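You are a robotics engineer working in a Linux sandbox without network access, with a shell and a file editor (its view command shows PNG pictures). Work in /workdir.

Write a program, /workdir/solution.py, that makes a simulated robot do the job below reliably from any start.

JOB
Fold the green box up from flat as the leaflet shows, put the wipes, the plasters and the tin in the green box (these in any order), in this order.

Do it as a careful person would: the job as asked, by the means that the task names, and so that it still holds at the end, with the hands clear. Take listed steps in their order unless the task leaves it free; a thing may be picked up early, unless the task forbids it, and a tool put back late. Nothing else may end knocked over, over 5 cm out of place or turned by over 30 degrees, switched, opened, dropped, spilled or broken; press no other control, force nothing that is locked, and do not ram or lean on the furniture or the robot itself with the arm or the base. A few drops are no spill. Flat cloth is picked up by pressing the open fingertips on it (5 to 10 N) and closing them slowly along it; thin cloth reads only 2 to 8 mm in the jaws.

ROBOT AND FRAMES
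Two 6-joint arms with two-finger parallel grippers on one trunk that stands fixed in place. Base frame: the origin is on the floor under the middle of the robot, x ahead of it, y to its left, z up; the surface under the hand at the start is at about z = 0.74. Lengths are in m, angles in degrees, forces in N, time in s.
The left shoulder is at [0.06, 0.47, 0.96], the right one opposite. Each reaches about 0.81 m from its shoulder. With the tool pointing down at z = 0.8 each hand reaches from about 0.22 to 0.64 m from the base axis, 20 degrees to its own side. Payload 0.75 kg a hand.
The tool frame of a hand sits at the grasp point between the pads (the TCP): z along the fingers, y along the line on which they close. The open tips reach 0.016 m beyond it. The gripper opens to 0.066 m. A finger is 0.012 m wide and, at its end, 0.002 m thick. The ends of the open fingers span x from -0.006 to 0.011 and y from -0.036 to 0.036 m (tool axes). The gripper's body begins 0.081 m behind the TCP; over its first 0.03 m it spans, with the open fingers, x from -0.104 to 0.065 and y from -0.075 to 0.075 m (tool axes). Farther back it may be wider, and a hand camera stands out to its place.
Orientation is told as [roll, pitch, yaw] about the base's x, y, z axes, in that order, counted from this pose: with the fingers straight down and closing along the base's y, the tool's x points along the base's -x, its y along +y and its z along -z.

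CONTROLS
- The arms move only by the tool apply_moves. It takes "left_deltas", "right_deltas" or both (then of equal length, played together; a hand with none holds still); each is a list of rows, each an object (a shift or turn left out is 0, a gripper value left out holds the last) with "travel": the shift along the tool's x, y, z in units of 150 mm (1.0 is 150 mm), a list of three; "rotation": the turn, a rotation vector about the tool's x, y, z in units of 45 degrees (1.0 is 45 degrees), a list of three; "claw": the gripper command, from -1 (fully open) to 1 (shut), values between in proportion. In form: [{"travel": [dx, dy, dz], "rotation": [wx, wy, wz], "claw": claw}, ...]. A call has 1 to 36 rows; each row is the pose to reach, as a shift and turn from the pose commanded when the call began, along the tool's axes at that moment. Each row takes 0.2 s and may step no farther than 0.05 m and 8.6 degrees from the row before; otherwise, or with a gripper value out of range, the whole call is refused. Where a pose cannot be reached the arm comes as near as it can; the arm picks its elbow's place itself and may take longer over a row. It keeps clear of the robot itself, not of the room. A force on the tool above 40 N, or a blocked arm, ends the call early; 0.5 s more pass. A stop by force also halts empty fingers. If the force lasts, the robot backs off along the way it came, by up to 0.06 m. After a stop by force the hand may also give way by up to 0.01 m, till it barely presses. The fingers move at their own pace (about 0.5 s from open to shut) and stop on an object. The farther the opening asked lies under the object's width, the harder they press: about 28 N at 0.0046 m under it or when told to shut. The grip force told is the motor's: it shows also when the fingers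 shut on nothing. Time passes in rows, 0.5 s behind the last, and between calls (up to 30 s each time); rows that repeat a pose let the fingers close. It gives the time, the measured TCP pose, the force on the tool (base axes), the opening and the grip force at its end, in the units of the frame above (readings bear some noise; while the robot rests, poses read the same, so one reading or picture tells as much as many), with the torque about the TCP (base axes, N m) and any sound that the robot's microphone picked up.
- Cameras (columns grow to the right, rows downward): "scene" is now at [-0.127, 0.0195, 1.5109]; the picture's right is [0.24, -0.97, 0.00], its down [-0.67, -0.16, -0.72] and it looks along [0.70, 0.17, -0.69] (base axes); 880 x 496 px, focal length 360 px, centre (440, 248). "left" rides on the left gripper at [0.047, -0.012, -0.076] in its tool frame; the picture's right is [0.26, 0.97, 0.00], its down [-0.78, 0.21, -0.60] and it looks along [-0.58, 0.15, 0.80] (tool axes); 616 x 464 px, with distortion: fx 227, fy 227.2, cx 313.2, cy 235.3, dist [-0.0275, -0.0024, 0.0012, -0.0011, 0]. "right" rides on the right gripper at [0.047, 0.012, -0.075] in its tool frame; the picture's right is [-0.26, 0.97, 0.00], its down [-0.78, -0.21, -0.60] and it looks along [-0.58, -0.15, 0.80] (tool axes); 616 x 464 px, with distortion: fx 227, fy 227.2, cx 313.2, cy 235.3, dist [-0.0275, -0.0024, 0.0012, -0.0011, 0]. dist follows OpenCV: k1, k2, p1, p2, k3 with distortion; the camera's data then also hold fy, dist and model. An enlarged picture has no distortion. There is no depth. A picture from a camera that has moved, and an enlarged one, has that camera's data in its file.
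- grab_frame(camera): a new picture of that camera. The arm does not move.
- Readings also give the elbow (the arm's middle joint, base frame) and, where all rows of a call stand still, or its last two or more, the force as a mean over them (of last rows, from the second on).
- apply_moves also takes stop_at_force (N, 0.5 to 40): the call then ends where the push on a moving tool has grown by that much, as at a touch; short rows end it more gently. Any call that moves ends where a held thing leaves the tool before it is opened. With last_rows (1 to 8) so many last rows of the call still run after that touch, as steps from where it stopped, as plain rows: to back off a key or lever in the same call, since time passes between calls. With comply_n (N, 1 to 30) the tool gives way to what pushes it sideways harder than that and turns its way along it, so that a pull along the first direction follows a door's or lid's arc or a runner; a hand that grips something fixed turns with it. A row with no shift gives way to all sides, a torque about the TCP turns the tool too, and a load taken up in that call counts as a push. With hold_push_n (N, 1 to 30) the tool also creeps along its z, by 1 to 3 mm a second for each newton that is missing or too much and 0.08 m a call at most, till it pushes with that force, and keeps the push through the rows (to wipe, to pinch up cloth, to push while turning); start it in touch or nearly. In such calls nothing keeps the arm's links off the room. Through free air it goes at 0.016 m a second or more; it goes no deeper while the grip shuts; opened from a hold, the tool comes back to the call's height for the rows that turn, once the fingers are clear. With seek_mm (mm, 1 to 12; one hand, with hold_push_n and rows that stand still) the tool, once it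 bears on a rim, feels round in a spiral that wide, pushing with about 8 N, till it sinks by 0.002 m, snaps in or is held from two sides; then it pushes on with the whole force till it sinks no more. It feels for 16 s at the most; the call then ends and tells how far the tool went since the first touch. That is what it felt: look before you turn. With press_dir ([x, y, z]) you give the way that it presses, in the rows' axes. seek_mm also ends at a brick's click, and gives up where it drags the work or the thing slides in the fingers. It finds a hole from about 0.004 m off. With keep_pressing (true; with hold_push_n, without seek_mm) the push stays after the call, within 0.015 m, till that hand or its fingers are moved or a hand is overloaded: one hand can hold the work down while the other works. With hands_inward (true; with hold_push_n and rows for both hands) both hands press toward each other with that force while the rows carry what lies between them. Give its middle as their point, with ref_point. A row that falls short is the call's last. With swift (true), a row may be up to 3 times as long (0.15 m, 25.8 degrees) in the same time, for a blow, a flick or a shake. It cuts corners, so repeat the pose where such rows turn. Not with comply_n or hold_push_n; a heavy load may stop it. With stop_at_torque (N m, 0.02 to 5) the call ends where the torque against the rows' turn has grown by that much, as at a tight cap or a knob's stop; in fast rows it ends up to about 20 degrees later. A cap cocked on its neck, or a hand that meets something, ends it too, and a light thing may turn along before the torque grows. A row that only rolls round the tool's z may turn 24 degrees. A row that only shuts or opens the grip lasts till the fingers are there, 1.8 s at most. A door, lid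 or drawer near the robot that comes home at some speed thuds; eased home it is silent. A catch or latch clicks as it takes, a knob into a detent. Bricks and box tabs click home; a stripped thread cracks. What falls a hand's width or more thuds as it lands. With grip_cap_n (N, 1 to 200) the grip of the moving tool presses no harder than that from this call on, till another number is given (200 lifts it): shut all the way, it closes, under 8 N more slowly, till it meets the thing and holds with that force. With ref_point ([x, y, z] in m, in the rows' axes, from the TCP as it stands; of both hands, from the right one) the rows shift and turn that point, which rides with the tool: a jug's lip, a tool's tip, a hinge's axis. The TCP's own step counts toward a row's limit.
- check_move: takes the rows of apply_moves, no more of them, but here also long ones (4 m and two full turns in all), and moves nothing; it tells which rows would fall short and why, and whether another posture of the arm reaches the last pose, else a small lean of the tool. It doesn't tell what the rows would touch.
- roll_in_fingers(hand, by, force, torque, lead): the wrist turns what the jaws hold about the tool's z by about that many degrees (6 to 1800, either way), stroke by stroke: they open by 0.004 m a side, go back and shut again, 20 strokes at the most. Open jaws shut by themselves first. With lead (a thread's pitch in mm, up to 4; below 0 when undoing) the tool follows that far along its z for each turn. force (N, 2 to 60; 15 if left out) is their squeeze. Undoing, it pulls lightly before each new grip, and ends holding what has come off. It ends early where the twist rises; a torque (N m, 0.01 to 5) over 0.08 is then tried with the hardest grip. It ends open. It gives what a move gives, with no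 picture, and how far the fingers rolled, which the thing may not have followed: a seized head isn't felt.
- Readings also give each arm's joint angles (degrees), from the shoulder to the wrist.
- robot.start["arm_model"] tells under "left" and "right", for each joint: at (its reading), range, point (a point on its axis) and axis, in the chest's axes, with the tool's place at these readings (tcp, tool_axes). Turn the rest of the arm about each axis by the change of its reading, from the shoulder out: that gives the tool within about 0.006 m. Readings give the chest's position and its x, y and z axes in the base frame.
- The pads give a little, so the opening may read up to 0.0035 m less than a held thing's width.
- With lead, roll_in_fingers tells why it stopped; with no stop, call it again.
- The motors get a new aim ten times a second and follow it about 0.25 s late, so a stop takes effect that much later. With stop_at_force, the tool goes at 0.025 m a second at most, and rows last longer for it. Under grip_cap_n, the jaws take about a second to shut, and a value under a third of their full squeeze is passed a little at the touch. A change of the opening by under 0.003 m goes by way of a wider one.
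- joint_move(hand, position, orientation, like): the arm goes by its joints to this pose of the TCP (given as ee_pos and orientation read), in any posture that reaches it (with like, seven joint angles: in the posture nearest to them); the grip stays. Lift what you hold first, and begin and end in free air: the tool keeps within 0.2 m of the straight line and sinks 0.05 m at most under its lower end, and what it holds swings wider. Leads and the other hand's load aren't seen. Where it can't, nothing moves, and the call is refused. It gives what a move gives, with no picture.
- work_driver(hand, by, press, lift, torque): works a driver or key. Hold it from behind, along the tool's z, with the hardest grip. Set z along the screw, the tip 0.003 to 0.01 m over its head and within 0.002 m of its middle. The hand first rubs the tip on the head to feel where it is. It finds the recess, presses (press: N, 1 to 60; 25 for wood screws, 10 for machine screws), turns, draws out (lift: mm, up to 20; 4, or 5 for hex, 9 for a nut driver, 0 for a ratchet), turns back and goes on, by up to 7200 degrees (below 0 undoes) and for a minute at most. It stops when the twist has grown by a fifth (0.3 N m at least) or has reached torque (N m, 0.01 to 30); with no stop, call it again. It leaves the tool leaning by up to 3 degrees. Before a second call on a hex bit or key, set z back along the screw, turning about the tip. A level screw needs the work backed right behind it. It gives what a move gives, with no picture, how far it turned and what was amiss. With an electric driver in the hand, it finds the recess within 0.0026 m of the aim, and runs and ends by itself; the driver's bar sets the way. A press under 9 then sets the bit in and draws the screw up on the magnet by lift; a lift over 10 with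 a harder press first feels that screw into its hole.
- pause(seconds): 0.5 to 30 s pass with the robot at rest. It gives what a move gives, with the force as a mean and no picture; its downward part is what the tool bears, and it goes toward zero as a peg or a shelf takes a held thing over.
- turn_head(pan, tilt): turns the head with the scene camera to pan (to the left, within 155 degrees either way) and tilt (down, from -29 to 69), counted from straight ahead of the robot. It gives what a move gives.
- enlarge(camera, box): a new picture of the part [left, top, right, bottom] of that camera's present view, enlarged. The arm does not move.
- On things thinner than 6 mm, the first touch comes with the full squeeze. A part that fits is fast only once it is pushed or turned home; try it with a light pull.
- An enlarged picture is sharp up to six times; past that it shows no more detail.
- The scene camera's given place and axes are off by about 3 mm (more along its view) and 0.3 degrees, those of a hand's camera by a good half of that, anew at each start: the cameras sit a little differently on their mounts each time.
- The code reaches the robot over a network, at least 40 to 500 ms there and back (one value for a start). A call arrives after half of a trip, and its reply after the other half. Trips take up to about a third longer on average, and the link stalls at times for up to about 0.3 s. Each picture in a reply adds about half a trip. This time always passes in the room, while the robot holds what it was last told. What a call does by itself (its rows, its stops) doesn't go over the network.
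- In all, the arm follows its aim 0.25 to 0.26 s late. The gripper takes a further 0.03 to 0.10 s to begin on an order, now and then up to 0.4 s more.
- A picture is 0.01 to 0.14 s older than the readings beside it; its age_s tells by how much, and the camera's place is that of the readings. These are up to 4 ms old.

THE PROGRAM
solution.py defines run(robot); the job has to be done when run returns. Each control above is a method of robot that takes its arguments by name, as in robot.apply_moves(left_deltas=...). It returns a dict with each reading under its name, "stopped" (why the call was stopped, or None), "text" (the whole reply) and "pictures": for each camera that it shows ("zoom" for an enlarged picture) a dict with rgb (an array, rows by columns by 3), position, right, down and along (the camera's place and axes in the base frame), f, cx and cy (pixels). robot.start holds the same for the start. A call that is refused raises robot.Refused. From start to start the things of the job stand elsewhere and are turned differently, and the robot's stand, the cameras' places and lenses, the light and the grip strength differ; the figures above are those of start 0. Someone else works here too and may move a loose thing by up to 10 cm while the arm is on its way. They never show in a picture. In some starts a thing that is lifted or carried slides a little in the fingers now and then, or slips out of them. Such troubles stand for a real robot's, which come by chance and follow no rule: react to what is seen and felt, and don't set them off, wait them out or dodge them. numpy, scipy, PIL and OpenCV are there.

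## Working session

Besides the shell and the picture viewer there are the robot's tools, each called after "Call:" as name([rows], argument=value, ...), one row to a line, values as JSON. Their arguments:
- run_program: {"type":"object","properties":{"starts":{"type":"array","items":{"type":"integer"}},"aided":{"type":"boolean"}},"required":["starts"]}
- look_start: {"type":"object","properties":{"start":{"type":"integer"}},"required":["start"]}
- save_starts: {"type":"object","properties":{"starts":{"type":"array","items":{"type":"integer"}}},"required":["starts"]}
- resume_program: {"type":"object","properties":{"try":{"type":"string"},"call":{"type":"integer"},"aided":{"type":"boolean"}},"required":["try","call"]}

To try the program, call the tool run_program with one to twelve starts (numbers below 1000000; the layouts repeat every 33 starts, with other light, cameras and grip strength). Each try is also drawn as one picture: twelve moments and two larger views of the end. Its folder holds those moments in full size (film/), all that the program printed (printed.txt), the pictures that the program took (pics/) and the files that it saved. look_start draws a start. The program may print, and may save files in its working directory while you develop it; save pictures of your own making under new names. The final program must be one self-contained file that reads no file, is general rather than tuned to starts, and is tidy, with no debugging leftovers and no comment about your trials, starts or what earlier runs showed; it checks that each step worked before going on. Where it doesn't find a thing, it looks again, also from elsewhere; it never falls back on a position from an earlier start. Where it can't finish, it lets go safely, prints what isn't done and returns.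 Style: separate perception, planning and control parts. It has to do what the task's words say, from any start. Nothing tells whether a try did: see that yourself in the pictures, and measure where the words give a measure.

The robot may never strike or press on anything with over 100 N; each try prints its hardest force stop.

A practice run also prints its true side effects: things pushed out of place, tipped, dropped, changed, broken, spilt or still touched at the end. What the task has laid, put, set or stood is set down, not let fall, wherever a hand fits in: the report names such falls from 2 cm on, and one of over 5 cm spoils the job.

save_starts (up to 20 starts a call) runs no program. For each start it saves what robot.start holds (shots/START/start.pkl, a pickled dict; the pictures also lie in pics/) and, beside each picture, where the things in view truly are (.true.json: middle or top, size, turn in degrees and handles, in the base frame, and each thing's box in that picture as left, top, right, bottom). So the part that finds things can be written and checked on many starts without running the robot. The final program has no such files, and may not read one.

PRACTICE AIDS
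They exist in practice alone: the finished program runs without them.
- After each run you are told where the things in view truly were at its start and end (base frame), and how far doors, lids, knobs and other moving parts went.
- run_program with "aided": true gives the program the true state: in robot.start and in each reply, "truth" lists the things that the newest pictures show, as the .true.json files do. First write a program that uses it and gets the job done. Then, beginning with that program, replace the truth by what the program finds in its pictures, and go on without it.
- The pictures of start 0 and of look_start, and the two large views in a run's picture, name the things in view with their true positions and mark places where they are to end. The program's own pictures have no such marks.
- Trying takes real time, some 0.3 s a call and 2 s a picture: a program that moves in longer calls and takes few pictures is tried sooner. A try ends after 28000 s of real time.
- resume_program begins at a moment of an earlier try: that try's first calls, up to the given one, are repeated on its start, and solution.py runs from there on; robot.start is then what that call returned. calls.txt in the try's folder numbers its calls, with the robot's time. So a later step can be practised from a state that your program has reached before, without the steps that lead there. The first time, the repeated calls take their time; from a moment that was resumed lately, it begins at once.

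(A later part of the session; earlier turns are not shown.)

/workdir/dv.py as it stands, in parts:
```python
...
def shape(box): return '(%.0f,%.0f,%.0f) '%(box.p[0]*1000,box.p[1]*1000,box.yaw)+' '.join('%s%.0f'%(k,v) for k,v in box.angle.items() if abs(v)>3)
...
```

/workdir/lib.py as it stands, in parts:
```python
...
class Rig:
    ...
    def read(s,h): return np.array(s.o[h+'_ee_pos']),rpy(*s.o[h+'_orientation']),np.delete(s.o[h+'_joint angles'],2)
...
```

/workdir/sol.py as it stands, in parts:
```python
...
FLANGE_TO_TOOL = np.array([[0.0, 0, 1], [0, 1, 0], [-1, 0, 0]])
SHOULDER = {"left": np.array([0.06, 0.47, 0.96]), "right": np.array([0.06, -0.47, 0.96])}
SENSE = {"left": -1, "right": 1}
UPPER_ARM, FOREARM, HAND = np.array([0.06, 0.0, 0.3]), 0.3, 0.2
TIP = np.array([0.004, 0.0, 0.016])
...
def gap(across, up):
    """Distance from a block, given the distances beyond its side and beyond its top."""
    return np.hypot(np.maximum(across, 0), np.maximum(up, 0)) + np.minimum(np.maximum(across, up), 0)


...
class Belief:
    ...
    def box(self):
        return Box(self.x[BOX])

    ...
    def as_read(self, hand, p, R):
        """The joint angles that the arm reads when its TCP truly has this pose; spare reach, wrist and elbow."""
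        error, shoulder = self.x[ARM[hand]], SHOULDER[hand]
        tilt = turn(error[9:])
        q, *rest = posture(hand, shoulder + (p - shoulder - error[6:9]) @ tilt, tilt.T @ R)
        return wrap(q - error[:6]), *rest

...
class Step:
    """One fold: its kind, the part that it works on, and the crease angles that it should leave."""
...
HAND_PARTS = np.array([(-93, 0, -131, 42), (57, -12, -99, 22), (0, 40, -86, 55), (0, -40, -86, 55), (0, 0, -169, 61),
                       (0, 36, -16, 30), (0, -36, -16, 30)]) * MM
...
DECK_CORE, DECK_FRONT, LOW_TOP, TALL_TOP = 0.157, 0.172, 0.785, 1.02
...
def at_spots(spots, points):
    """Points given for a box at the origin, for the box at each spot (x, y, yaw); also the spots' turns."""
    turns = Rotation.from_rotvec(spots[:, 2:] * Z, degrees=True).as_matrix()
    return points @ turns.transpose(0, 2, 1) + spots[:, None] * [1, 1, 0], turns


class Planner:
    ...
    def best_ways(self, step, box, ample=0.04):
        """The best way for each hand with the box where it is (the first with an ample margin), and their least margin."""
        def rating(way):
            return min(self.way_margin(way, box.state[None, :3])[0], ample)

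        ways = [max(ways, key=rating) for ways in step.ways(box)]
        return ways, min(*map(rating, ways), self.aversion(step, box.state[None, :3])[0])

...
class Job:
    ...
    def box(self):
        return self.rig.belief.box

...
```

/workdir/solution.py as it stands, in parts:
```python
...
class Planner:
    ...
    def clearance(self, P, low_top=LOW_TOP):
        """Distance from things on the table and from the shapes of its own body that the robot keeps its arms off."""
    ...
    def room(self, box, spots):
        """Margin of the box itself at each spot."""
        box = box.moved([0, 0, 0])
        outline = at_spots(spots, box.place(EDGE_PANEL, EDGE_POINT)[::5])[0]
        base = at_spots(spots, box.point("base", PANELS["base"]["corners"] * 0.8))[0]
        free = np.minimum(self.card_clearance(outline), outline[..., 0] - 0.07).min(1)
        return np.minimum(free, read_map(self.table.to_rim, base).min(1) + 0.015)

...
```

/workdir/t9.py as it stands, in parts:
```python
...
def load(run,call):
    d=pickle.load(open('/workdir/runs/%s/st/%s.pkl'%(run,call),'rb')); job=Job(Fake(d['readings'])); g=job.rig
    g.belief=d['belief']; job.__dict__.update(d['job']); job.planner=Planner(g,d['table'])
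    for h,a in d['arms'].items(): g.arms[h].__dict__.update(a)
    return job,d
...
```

```bash
cd /workdir; sed -n 1,130p src/a_geo.py; grep -n "def as_read" -A28 src/*.py; grep -n "def true_tool" -A22 src/*.py
```

```text
"""Folds the green box up from flat and puts the wipes, the plasters and the tin into it.

GEOMETRY    the arms' kinematics and the box as a tree of hinged panels
PERCEPTION  finds the box, the goods and the free table in pictures, and calibrates the arms
PLANNING    hand poses for each fold, and places on the table where all of them are reachable
CONTROL     moves the soft arms through true poses
JOB         looks, picks the next step, does it and looks again

Lengths are in metres and angles in degrees; tables of box measures and fold keys are in millimetres.
A hand's pose is the point midway between its fingertips and the tool's axes.
"""
import re
from collections import Counter

import cv2
import numpy as np
from scipy.sparse import csr_matrix
from scipy.sparse.csgraph import dijkstra
from scipy.spatial.transform import Rotation

# ---------------------------------------------------------------------------------------------
# GEOMETRY
# ---------------------------------------------------------------------------------------------

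X, Y, Z = np.eye(3)
RAD = np.pi / 180
MM = 0.001
TABLE_Z = 0.74

R_DOWN = np.diag([-1.0, 1.0, -1.0])
HALF_TURN = np.diag([-1.0, -1.0, 1.0])
FLANGE_TO_TOOL = np.array([[0.0, 0, 1], [0, 1, 0], [-1, 0, 0]])
SHOULDER = {"left": np.array([0.06, 0.47, 0.96]), "right": np.array([0.06, -0.47, 0.96])}
SENSE = {"left": -1, "right": 1}
UPPER_ARM, FOREARM, HAND = np.array([0.06, 0.0, 0.3]), 0.3, 0.2
TIP = np.array([0.004, 0.0, 0.016])
FULL_OPEN = 0.066


def unit(v):
    return np.asarray(v, float) / np.linalg.norm(v)


def turn(vector):
    """Rotation matrix of a rotation vector."""
    return cv2.Rodrigues(np.radians(np.asarray(vector, float)))[0]


def rot(axis, angle):
    return turn(unit(axis) * angle)


def rotvec(R):
    return Rotation.from_matrix(R).as_rotvec(degrees=True)


def rpy(roll, pitch, yaw):
    return rot(Z, yaw) @ rot(Y, pitch) @ rot(X, roll) @ R_DOWN


def tool_axes(pointing, closing):
    z = unit(pointing)
    y = unit(closing - z * (closing @ z))
    return np.c_[np.cross(y, z), y, z]


def polar(radius, angle):
    return radius * np.array([np.cos(angle * RAD), np.sin(angle * RAD)])


def wrap(angle, period=360):
    return (angle + period / 2) % period - period / 2


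def gap(across, up):
    """Distance from a block, given the distances beyond its side and beyond its top."""
    return np.hypot(np.maximum(across, 0), np.maximum(up, 0)) + np.minimum(np.maximum(across, up), 0)


def chain(hand, q):
    """TCP pose for six joint angles, with each joint's axis and a point on it."""
    s, p = SENSE[hand], SHOULDER[hand]
    R, axes, points = np.eye(3), [], []
    links = (None, UPPER_ARM, FOREARM * X, None, None, HAND * X)
    for axis, angle, link in zip((s * Z, Y, Y, s * X, Y, s * X), q - np.array([0, 0, 90, 0, 0, 0]), links):
        axes.append(R @ axis)
        points.append(p)
        R = R @ turn(axis * angle)
        if link is not None:
            p = p + R @ link
    return p, R @ FLANGE_TO_TOOL, np.array(axes), np.array(points)


def posture(hand, p, R):
    """Joint angles (elbow up, wrist bent down), spare reach, wrist and elbow for any array of TCP poses."""
    s, upper = SENSE[hand], np.linalg.norm(UPPER_ARM)
    wrist = p - HAND * R[..., 2]
    x, y, z = np.moveaxis(wrist - SHOULDER[hand], -1, 0)
    out, far, yaw = np.hypot(x, y), np.sqrt(x * x + y * y + z * z), np.arctan2(y, x)
    rise = np.arctan2(z, out) + np.arccos(np.clip((upper ** 2 + far ** 2 - FOREARM ** 2) / (2 * upper * far), -1, 1))
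    slope = np.arctan2(z - upper * np.sin(rise), out - upper * np.cos(rise))
    forward = np.stack([np.cos(slope) * np.cos(yaw), np.cos(slope) * np.sin(yaw), np.sin(slope)], -1)
    side = np.stack([-np.sin(yaw), np.cos(yaw), 0 * yaw], -1)
    W = np.stack([forward, side, np.cross(forward, side)], -2) @ R @ FLANGE_TO_TOOL.T
    shoulder = np.pi / 2 - np.arctan2(UPPER_ARM[0], UPPER_ARM[2]) - rise
    q = np.stack([s * yaw, shoulder, np.pi / 2 - shoulder - slope, s * np.arctan2(W[..., 1, 0], -W[..., 2, 0]),
                  np.arccos(np.clip(W[..., 0, 0], -1, 1)), s * np.arctan2(W[..., 0, 1], W[..., 0, 2])], -1)
    return q / RAD, upper + FOREARM - far, wrist, wrist - FOREARM * forward


CARD = 0.0028
FLOOR_Z = TABLE_Z + CARD / 2
HALF_LENGTH, HALF_WIDTH, WALL = 98.3, 61.5, 58.0
SIGN = {"F": -1, "B": 1, "L": -1, "R": 1}
EARS = ("LF", "RF", "LB", "RB")
ALL_PARTS = ("F", "B", *EARS, "L", "R")


def blank_panels():
    """Panels of the blank: parent, a point on the crease, its axis, corners, and which sides are cut edges.

    F and B are the long walls; each end L and R has two ears and a flap of outer wall, top strip and inner wall.
    """
    corners = [(HALF_LENGTH * sx, HALF_WIDTH * sy) for sx, sy in ((1, -1), (1, 1), (-1, 1), (-1, -1))]
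    panels = {"base": (None, (0, 0, 0), Z, corners, ())}
    ear = [(95, 64), (149, 65), (152, 67.6), (152, 102.2), (127, 115.5), (95, 117.3)]
    for wall in "FB":
        sy = SIGN[wall]
        corners = [(x, y * sy) for x, y in ((95, HALF_WIDTH), (95, 119.5), (-95, 119.5), (-95, HALF_WIDTH))]
        panels[wall] = ("base", (0, HALF_WIDTH * sy, 0), X * sy, corners, (1,))
src/b_see.py:181:    def as_read(self, hand, p, R):
src/b_see.py-182-        """The joint angles that the arm reads when its TCP truly has this pose; spare reach, wrist and elbow."""
src/b_see.py-183-        error, shoulder = self.x[ARM[hand]], SHOULDER[hand]
src/b_see.py-184-        tilt = turn(error[9:])
src/b_see.py-185-        q, *rest = posture(hand, shoulder + (p - shoulder - error[6:9]) @ tilt, tilt.T @ R)
src/b_see.py-186-        return wrap(q - error[:6]), *rest
src/b_see.py-187-
src/b_see.py-188-    def locate(self, pic, x=None, jitter=0.0):
src/b_see.py-189-        """Sets the picture's true place; returns the motions (column, axis, pivot, shift) that it depends on."""
src/b_see.py-190-        x = self.x if x is None else x
src/b_see.py-191-        p, R, motions, none = pic.told_p, pic.told_R, [], np.zeros(3)
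src/b_see.py-192-        if pic.source != "scene":
src/b_see.py-193-            tool_p, tool_R, axes, points = self.true_tool(pic.source, pic.reading, x)
src/b_see.py-194-            change, first = tool_R @ pic.reading[1].T, ARM[pic.source].start
src/b_see.py-195-            p, R = tool_p + change @ (p - pic.reading[0]), change @ R
src/b_see.py-196-            motions += [(first + i, axes[i], points[i], none) for i in range(6)]
src/b_see.py-197-            motions += [(first + 6 + i, none, none, axis) for i, axis in enumerate((X, Y, Z))]
src/b_see.py-198-            motions += [(first + 9 + i, axis, points[0], none) for i, axis in enumerate((X, Y, Z))]
src/b_see.py-199-        mount, first = x[MOUNT[pic.source]] + jitter, MOUNT[pic.source].start
src/b_see.py-200-        pic.p, pic.R = p + R @ mount[:3], R @ turn(mount[3:])
src/b_see.py-201-        motions += [(first + i, none, none, R[:, i]) for i in range(3)]
src/b_see.py-202-        return motions + [(first + 3 + i, R[:, i], pic.p, none) for i in range(3)]
src/b_see.py-203-
src/b_see.py-204-    def linearise(self, pic, x, jitter, panels, local, normal):
src/b_see.py-205-        """Projected model points and the derivatives of their offsets along the normals."""
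src/b_see.py-206-        box, motions = Box(x[BOX]), self.locate(pic, x, jitter)
src/b_see.py-207-        P = box.place(panels, local)
src/b_see.py-208-        uv = pic.project(P)
src/b_see.py-209-        slope = np.stack([((pic.project(P + axis * 1e-5) - uv) * normal).sum(1) / 1e-5 for axis in (X, Y, Z)], 1)
src/b_see.py:173:    def true_tool(self, hand, reading, x=None):
src/b_see.py-174-        """True TCP pose for a reading (position, axes, joints), with the joints' axes and places."""
src/b_see.py-175-        error, (p, R, q) = (self.x if x is None else x)[ARM[hand]], reading
src/b_see.py-176-        p0, R0 = chain(hand, q)[:2]
src/b_see.py-177-        p1, R1, axes, points = chain(hand, q + error[:6])
src/b_see.py-178-        tilt, shoulder = turn(error[9:]), SHOULDER[hand]
src/b_see.py-179-        return shoulder + error[6:9] + tilt @ (p1 + p - p0 - shoulder), tilt @ R1 @ R0.T @ R, axes, points + error[6:9]
src/b_see.py-180-
src/b_see.py-181-    def as_read(self, hand, p, R):
src/b_see.py-182-        """The joint angles that the arm reads when its TCP truly has this pose; spare reach, wrist and elbow."""
src/b_see.py-183-        error, shoulder = self.x[ARM[hand]], SHOULDER[hand]
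src/b_see.py-184-        tilt = turn(error[9:])
src/b_see.py-185-        q, *rest = posture(hand, shoulder + (p - shoulder - error[6:9]) @ tilt, tilt.T @ R)
src/b_see.py-186-        return wrap(q - error[:6]), *rest
src/b_see.py-187-
src/b_see.py-188-    def locate(self, pic, x=None, jitter=0.0):
src/b_see.py-189-        """Sets the picture's true place; returns the motions (column, axis, pivot, shift) that it depends on."""
src/b_see.py-190-        x = self.x if x is None else x
src/b_see.py-191-        p, R, motions, none = pic.told_p, pic.told_R, [], np.zeros(3)
src/b_see.py-192-        if pic.source != "scene":
src/b_see.py-193-            tool_p, tool_R, axes, points = self.true_tool(pic.source, pic.reading, x)
src/b_see.py-194-            change, first = tool_R @ pic.reading[1].T, ARM[pic.source].start
src/b_see.py-195-            p, R = tool_p + change @ (p - pic.reading[0]), change @ R
```

```bash
cd /workdir; cat > t17.py <<'E'
from t9 import *
import glob,re
def fk(hand,q):
    s=SENSE[hand]; sh=q.shape[:-1]; q=q.reshape(-1,6)
    up=Rotation.from_euler('ZY',np.c_[s*q[:,0],q[:,1]],degrees=True); fo=Rotation.from_euler('ZY',np.c_[s*q[:,0],q[:,1]+q[:,2]-90],degrees=True)
    R=(fo*Rotation.from_euler('XYX',q[:,3:]*[s,1,s],degrees=True)).as_matrix()@FLANGE_TO_TOOL
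    w=SHOULDER[hand]+up.apply(UPPER_ARM)+fo.apply(FOREARM*X)
    return (w+HAND*R[:,:,2]).reshape(*sh,3),R.reshape(*sh,3,3)
def body(P):
    x, y, z = np.moveaxis(P, -1, 0)
    deck = gap(x - DECK_CORE, np.abs(z - 0.796) - 0.026)
    off_axis = np.hypot(x - 0.06, np.abs(y) - 0.47)
    posts = np.minimum(gap(off_axis - 0.092, np.abs(z - 0.852) - 0.032), gap(off_axis - 0.03, np.abs(z - 0.95) - 0.07))
    return np.minimum(deck,posts)
rows=[]
for f in sorted(glob.glob('runs/09[479]*/log.txt')):
    L=open(f).read().splitlines(); run=f.split('/')[1]
    heads=[i for i,l in enumerate(L) if re.match(r'\d+ t\d+ ',l)]
    for a,b in zip(heads,heads[1:]+[len(L)]):
        call,_,kind,part=L[a].split()[:4]
        if kind not in('pinch','raise','bend','ear','tip'): continue
        bad=[l for l in L[a:b] if "robot's body" in l]
        job,d=load(run,call); P=job.planner; box=job.box
        ways,m=P.best_ways(Step(kind,part,{}),box); way=ways[0]
        p,t=at_spots(box.state[None,:3],way.points); R=(t[:,None]@way.axes)[0]; p=p[0]
        q=job.rig.belief.as_read('left',p-R@TIP,R)[0]; p2,R2=fk('left',q); p2=p2+R2@TIP
        r=[(body(pp[:,None]+HAND_PARTS[:,:3]@np.swapaxes(RR,-1,-2))-HAND_PARTS[:,3]) for pp,RR in((p,R),(p2,R2))]
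        rows.append((r[1].min()*1e3,r[0].min()*1e3,m*1e3,run,call,kind,part,np.unravel_index(r[1].argmin(),r[1].shape),bad[0][-60:] if bad else ''))
rows.sort()
for k,r in enumerate(rows):
    if k<32 or r[-1]: print(k,'read %.0f true %.0f m %.0f'%r[:3],r[3][4:],*r[4:7],*map(int,r[7]),r[8])
print(len(rows))
E
python3 t17.py; grep -h "calib left" runs/099*/log.txt | cut -c1-110
```

```text
0 read 0 true 9 m 14 start2004 90 bend B 4 3  meet the robot's body; short by 0.003 m and 0.0 degrees)")]
1 read 1 true 7 m 12 start1985 83 bend B 4 3  meet the robot's body; short by 0.004 m and 0.0 degrees)")]
2 read 2 true 6 m 11 start34 255 ear LB 2 2 
3 read 3 true 8 m 13 start2018 111 pinch F 1 2  meet the robot's body; short by 0.006 m and 1.0 degrees)")]
4 read 4 true 9 m 14 start37 243 ear LF 1 3 
5 read 6 true 12 m 17 start1990 318 ear RB 2 3 
6 read 8 true 18 m 23 start2008 112 bend B 4 3  meet the robot's body; short by 0.005 m and 0.0 degrees)")]
7 read 8 true 11 m 16 start1998 117 pinch F 1 2  meet the robot's body; short by 0.003 m and 0.0 degrees)")]
8 read 8 true 11 m 16 start35 143 bend B 4 3  meet the robot's body; short by 0.004 m and 0.0 degrees)")]
9 read 10 true 18 m 23 start37 121 pinch F 1 2 
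10 read 10 true 13 m 18 start1988 124 pinch F 1 2  meet the robot's body; short by 0.004 m and 1.0 degrees)")]
11 read 11 true 19 m 24 start37 138 pinch F 1 2 
12 read 12 true 13 m 18 start1996 224 ear LF 2 3 
13 read 12 true 12 m 17 start1993 261 ear LF 2 3 
14 read 13 true 18 m 23 start34 242 ear LF 2 3 
15 read 14 true 23 m 28 start2008 351 tip L 5 0 
16 read 14 true 16 m 21 start1996 236 ear LB 1 1 
17 read 15 true 22 m 27 start37 157 pinch F 1 2 
18 read 15 true 19 m 24 start2008 144 bend B 1 3 
19 read 16 true 25 m 30 start34 128 bend B 4 3 
20 read 17 true 19 m 10 start43 134 bend F 4 0 
21 read 18 true 32 m 13 start34 345 tip R 5 0 
22 read 19 true 27 m 12 start1990 123 bend F 4 0 
23 read 20 true 31 m 36 start2008 379 tip R 1 2  meet the robot's body; short by 0.027 m and 0.0 degrees)")]
24 read 20 true 27 m 29 start1999 310 tip R 5 0 
25 read 20 true 25 m 30 start1993 233 ear LB 2 2 
26 read 20 true 26 m 23 start2002 274 tip L 5 0 
27 read 21 true 26 m 31 start37 175 bend F 1 3 
28 read 22 true 24 m 25 start2002 301 tip R 1 2 
29 read 23 true 22 m 27 start1992 119 bend B 4 3 
30 read 23 true 30 m 14 start2007 317 tip R 5 0 
31 read 23 true 25 m 20 start35 176 pinch F 1 2 
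34 read 26 true 30 m 19 start2003 284 tip L 1 2  meet the robot's body; short by 0.005 m and 0.0 degrees)")]
430
  calib left [ 0.3  0.  -0.1 -1.6 -1.3 -0.6 -0.2 -1.   0.   0.1 -0.1 -0.1]
  calib left [ 0.1  0.3 -0.1 -1.2  1.8 -2.2  1.5  0.1  0.   0.2 -0.2 -0. ]
  calib left [ 0.   0.  -0.1 -0.1 -0.2  0.5  4.2 -0.5  1.5 -0.1  0.1 -0. ]
  calib left [-0.1 -0.1  0.   0.8 -0.   2.6  1.4  0.3 -1.7 -0.  -0.1  0. ]
  calib left [ 0.3  0.2 -0.4 -2.   0.7  0.3  0.8 -6.7 -1.2  0.1 -0.  -0.1]
  calib left [-0.2  0.2 -0.2  0.1  0.9 -0.5  4.1  2.6  0.6  0.  -0.1  0.1]
  calib left [-0.1  0.  -0.   2.2 -0.8  3.5 -0.8  2.   2.3  0.   0.1  0. ]
  calib left [-0.1  0.2 -0.3 -0.6  2.7 -3.4  5.3  2.4 -1.  -0.  -0.   0. ]
  calib left [-0.3  0.1 -0.   2.   2.1 -2.8  7.2 -0.6 -0.1  0.  -0.   0.1]
  calib left [-0.  -0.2 -0.1  1.4 -1.7  2.5 -2.7  0.6  0.1 -0.1  0.1  0. ]
  calib left [-0.1  0.  -0.2  0.   0.2 -1.7  0.1  0.3 -0.   0.   0.   0. ]
  calib left [-0.2 -0.  -0.1  2.4 -0.3  1.   0.3 -0.6  0.5 -0.1  0.   0.1]
```

```bash
cd /workdir; cat t6.py | cut -c1-260; grep -l check_move *.py runs/*/solution.py 2>/dev/null | tail -5; sed -n 68,76p runs/099_start2003/log.txt | cut -c1-200; sed -n 94,102p runs/099_start2008/log.txt | cut -c1-200; cat stub.py
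```

```text
from sol import *
import pickle
from scipy.optimize import least_squares
rows=[r for r in pickle.load(open('cm.pkl','rb')) if r[5] in('ok','body')]
p=np.array([r[1] for r in rows]); R=np.array([r[2] for r in rows]); body=np.array([r[5]=='body' for r in rows]); sh=np.array([r[6] for r in rows])*1000; m0=np.array([r[3] for r in rows])*1000
mir=np.array([[1,1 if r[0]=='left' else -1,1] for r in rows])
def clear(x,detail=False):
    H=x[10:].reshape(-1,4); P=(p[:,None]*1000+H[:,:3]@R.transpose(0,2,1))*mir[:,None]; X_,Y_,Z_=np.moveaxis(P,-1,0)
    rr=np.hypot(X_-60,Y_-470)
    c=np.stack([gap(X_-x[0],np.abs(Z_-x[1])-x[2]),gap(rr-x[3],np.abs(Z_-x[4])-x[5]),gap(rr-x[6],np.abs(Z_-x[7])-x[8])],-1)-H[:,3:]
    return c if detail else c.min((1,2))
x0=np.r_[157,796,26,87,853,33,50,950,70,0,(HAND_PARTS*1000).ravel()]
def res(x,w):
    c=clear(x); r=np.where(body,np.where(c>0,c*2+0.3*np.minimum(sh,10),0.3*np.clip(c+np.minimum(sh,10),-3,10)),np.minimum(c,0))
    return np.r_[r,(x-x0)*w]
for w in (np.r_[[.2]*10,[50]*28],np.r_[[.2]*10,[.25]*28]):
    x=least_squares(res,x0,args=(w,),loss='soft_l1',f_scale=4).x; c=clear(x)
    print(np.round(x[:9]),np.round(x[10:].reshape(-1,4)).astype(int).tolist())
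    print('body with c>',[(t,int((body&(c>t)).sum())) for t in (0,3,6,10,15)],'ok with c<',[(t,int((~body&(c<t)).sum())) for t in (0,-3,-6,-10)])
print('old body',[(t,int((body&(m0>t)).sum())) for t in (0,3,6,10,15)],[(t,int((~body&(m0<t)).sum())) for t in (0,-3,-6,-10)])
d=clear(x,True)
for i in np.argsort(-c*body)[:10]: print(rows[i][0][0],np.round(p[i]*mir[i],3),'c%.0f sh%.0f'%(c[i],sh[i]),np.round(rows[i][4]).astype(int),np.unravel_index(d[i].argmin(),d[i].shape))
runs/015_start9/solution.py
runs/074_start0/solution.py
   see 284 sl s229 d0.07 err 4.0 -4.4 -0.1 B+3 Lo-3 Ri+5
 404 s  tip L
284 t404 tip L {'wall': 'F'} | (371,99,-117) F68 LF78 RF77 B75 LB76 RB76
   see 287 sl s195 d0.07 err 3.1 -4.2 0.1 Li+3 Ri+5
  !! 288 [('left hand out of reach, approached as far as the arm can', "row 3 (row 3: the arm would meet the robot's body; short by 0.005 m and 0.0 degrees)")]
  !! refused 289 it found no way there; nothing moved
Interrupted (tip L): a pose was not reached
   see 300 sl s281 d0.07 err 2.0 -3.8 0.2 Ri+3
300 t429 move {'wall': 'F'} -> [ 373.   20. -132.] | (371,99,-117) F68 LF78 RF77 B75 LB76 RB76
   see 379 sl s198 d0.06 err 3.7 -1.0 0.0 
 525 s  tip R
379 t525 tip R {'wall': 'B'} | (367,65,57) F72 LF77 RF77 B71 LB76 RB78 Lo44
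   see 382 sl s197 d0.10 err 4.0 -1.2 0.0 
  !! 384 [('left hand out of reach, approached as far as the arm can', "row 1 (row 1: the arm would meet the robot's body; short by 0.027 m and 0.0 degrees)")]
  !! refused 385 it found no way there; nothing moved
Interrupted (tip R): a pose was not reached
   see 396 sl s329 d0.05 err 3.7 -1.2 0.1 
396 t550 move {'wall': 'B'} -> [ 401.   64. -288.] | (367,65,57) F72 LF77 RF77 B71 LB76 RB78 Lo44
import sys; sys.path.insert(0,'/workdir')
import dv,sol
def run(robot): dv.main(robot)
```

```bash
cd /workdir; cat runs/074_start0/solution.py | cut -c1-240; python3 - <<'E'
from t9 import *
for run,call,kind,part in (('099_start2003',284,'tip','L'),('099_start2008',379,'tip','R')):
    job,d=load(run,call); P=job.planner; box=job.box
    way=P.best_ways(Step(kind,part,{}),box)[0][0]
    p,t=at_spots(box.state[None,:3],way.points); R=(t[:,None]@way.axes)[0]; p=p[0]
    q,spare,wrist,elbow=job.rig.belief.as_read('left',p-R@TIP,R)
    C=p[:,None]+HAND_PARTS[:,:3]@np.swapaxes(R,-1,-2); room=P.clearance(C)-HAND_PARTS[:,3]
    for k in range(3): print('   ',(p[k]*1000).round(),q[k].round(),'sp%.0f'%(spare[k]*1000),(room[k]*1000).round(),'wrist',(wrist[k]*1000).round(),'elb',(elbow[k]*1000).round(),R[k].T.round(2).tolist())
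E
sed -n '/^28[6-9] /p' runs/099_start2003/trace.txt;  sed -n '/^38[2-6] /p' runs/099_start2008/trace.txt
```

```text
import sys; sys.path.insert(0,'/workdir')
import dv,xp,sol,pickle
from sol import *
def go(j):
    rng=np.random.default_rng(0); out=[]; j.park(j.left); j.park(j.right)
    class T: to_low=to_tall=to_rim=np.ones(GRID.shape[:2])
    j.rig.belief=Belief(); pl=Planner(j.rig,T)
    for hand,n in (('left',700),('right',250)):
        arm=j.rig.arms[hand]; p0,R0=arm.aim; k=0
        while k<n:
            p=np.array([rng.uniform(0.17,0.36),rng.uniform(-0.05,0.68)*(1 if hand=='left' else -1),rng.uniform(0.745,0.87)])
            a=rng.uniform(0,360); R=rot(np.r_[polar(1,a),0],rng.uniform(0,45))@rot(Z,rng.uniform(0,360))@R_DOWN
            m=pl.pose_margin(hand,p[None],R[None])[0]
            q=posture(hand,p-R@TIP,R)[0]
            room=(pl.clearance(p+HAND_PARTS[:,:3]@R.T)-HAND_PARTS[:,3]).min()
            if not(m>-0.012 and (room<0.04 or q[2]>148)): continue
            k+=1; rows=[]
            for f in (0.35,0.7,1):
                pp,RR=chain(hand,arm.wanted+(q-arm.wanted)*f)[:2]
                if f<1: pp=pp+[0.06,0,0.05]
                rows.append({'travel':list(R0.T@(pp-p0)/0.15),'rotation':list(rotvec(R0.T@RR)/45)})
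            try: t=j.rig.call('check_move',**{hand+'_deltas':rows})['text']
            except Interrupted as e: t='REF '+str(e)
            out.append((hand,p,R,float(m),t))
    pickle.dump(out,open('cm.pkl','wb'))
def run(robot): dv.main(robot,'068_start0',316,only=go)
    [278. 109. 855.] [ 77.  32.  93. -38.  81. 164.] sp147 [149.  79.  33.  97.  94.  58. 123.] wrist [ 159.   25. 1016.] elb [ 105.  267. 1185.] [[-0.13, -0.79, -0.59], [-0.82, 0.42, -0.38], [0.55, 0.44, -0.71]]
    [322. 144. 762.] [ 71.  40.  99. -44.  67. 171.] sp171 [ 95.  91.  30.  96.  32.  97. 156.] wrist [203.  60. 923.] elb [ 139.  244. 1151.] [[-0.13, -0.79, -0.59], [-0.82, 0.42, -0.38], [0.55, 0.44, -0.71]]
    [329. 158. 795.] [ 60.  22. 114. -33.  43. 161.] sp229 [139. 121.  55. 131. 105. 104. 168.] wrist [246. 145. 999.] elb [ 143.  324. 1216.] [[-0.21, -0.95, -0.22], [-0.9, 0.28, -0.34], [0.39, 0.12, -0.91]]
    [278.  86. 855.] [ 80.  34.  87. -41.  80. 161.] sp129 [154.  74.  36.  95.  96.  60. 122.] wrist [ 146.    4. 1017.] elb [  99.  255. 1174.] [[-0.23, -0.76, -0.6], [-0.79, 0.51, -0.34], [0.57, 0.4, -0.72]]
    [324. 118. 762.] [ 74.  42.  94. -47.  66. 167.] sp151 [104.  85.  31.  95.  33.  99. 156.] wrist [190.  35. 924.] elb [ 131.  234. 1141.] [[-0.23, -0.76, -0.6], [-0.79, 0.51, -0.34], [0.57, 0.4, -0.72]]
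    [332. 132. 795.] [ 63.  25. 109. -33.  43. 155.] sp205 [154. 120.  61. 135. 111. 108. 171.] wrist [243. 116. 999.] elb [ 144.  308. 1206.] [[-0.33, -0.92, -0.22], [-0.87, 0.39, -0.31], [0.37, 0.09, -0.92]]
288 l [278.1 109.4 855.7] w29.8 g0 F-1,-1,1 (371,99,-117) F68 LF78 RF77 B75 LB76 RB76 
383 l [277.9  86.5 857. ] w29.8 g0 F-1,-0,1 (367,65,57) F72 LF77 RF77 B71 LB76 RB78 Lo44 
384 l [293.8  97.5 802.3] w29.8 g0 F0,-1,2 (367,65,57) F72 LF77 RF77 B71 LB76 RB78 Lo44 
386 l [293.8  97.5 802. ] w29.8 g0 F-0,-1,-2 (367,65,57) F72 LF77 RF77 B71 LB76 RB78 Lo44 
```

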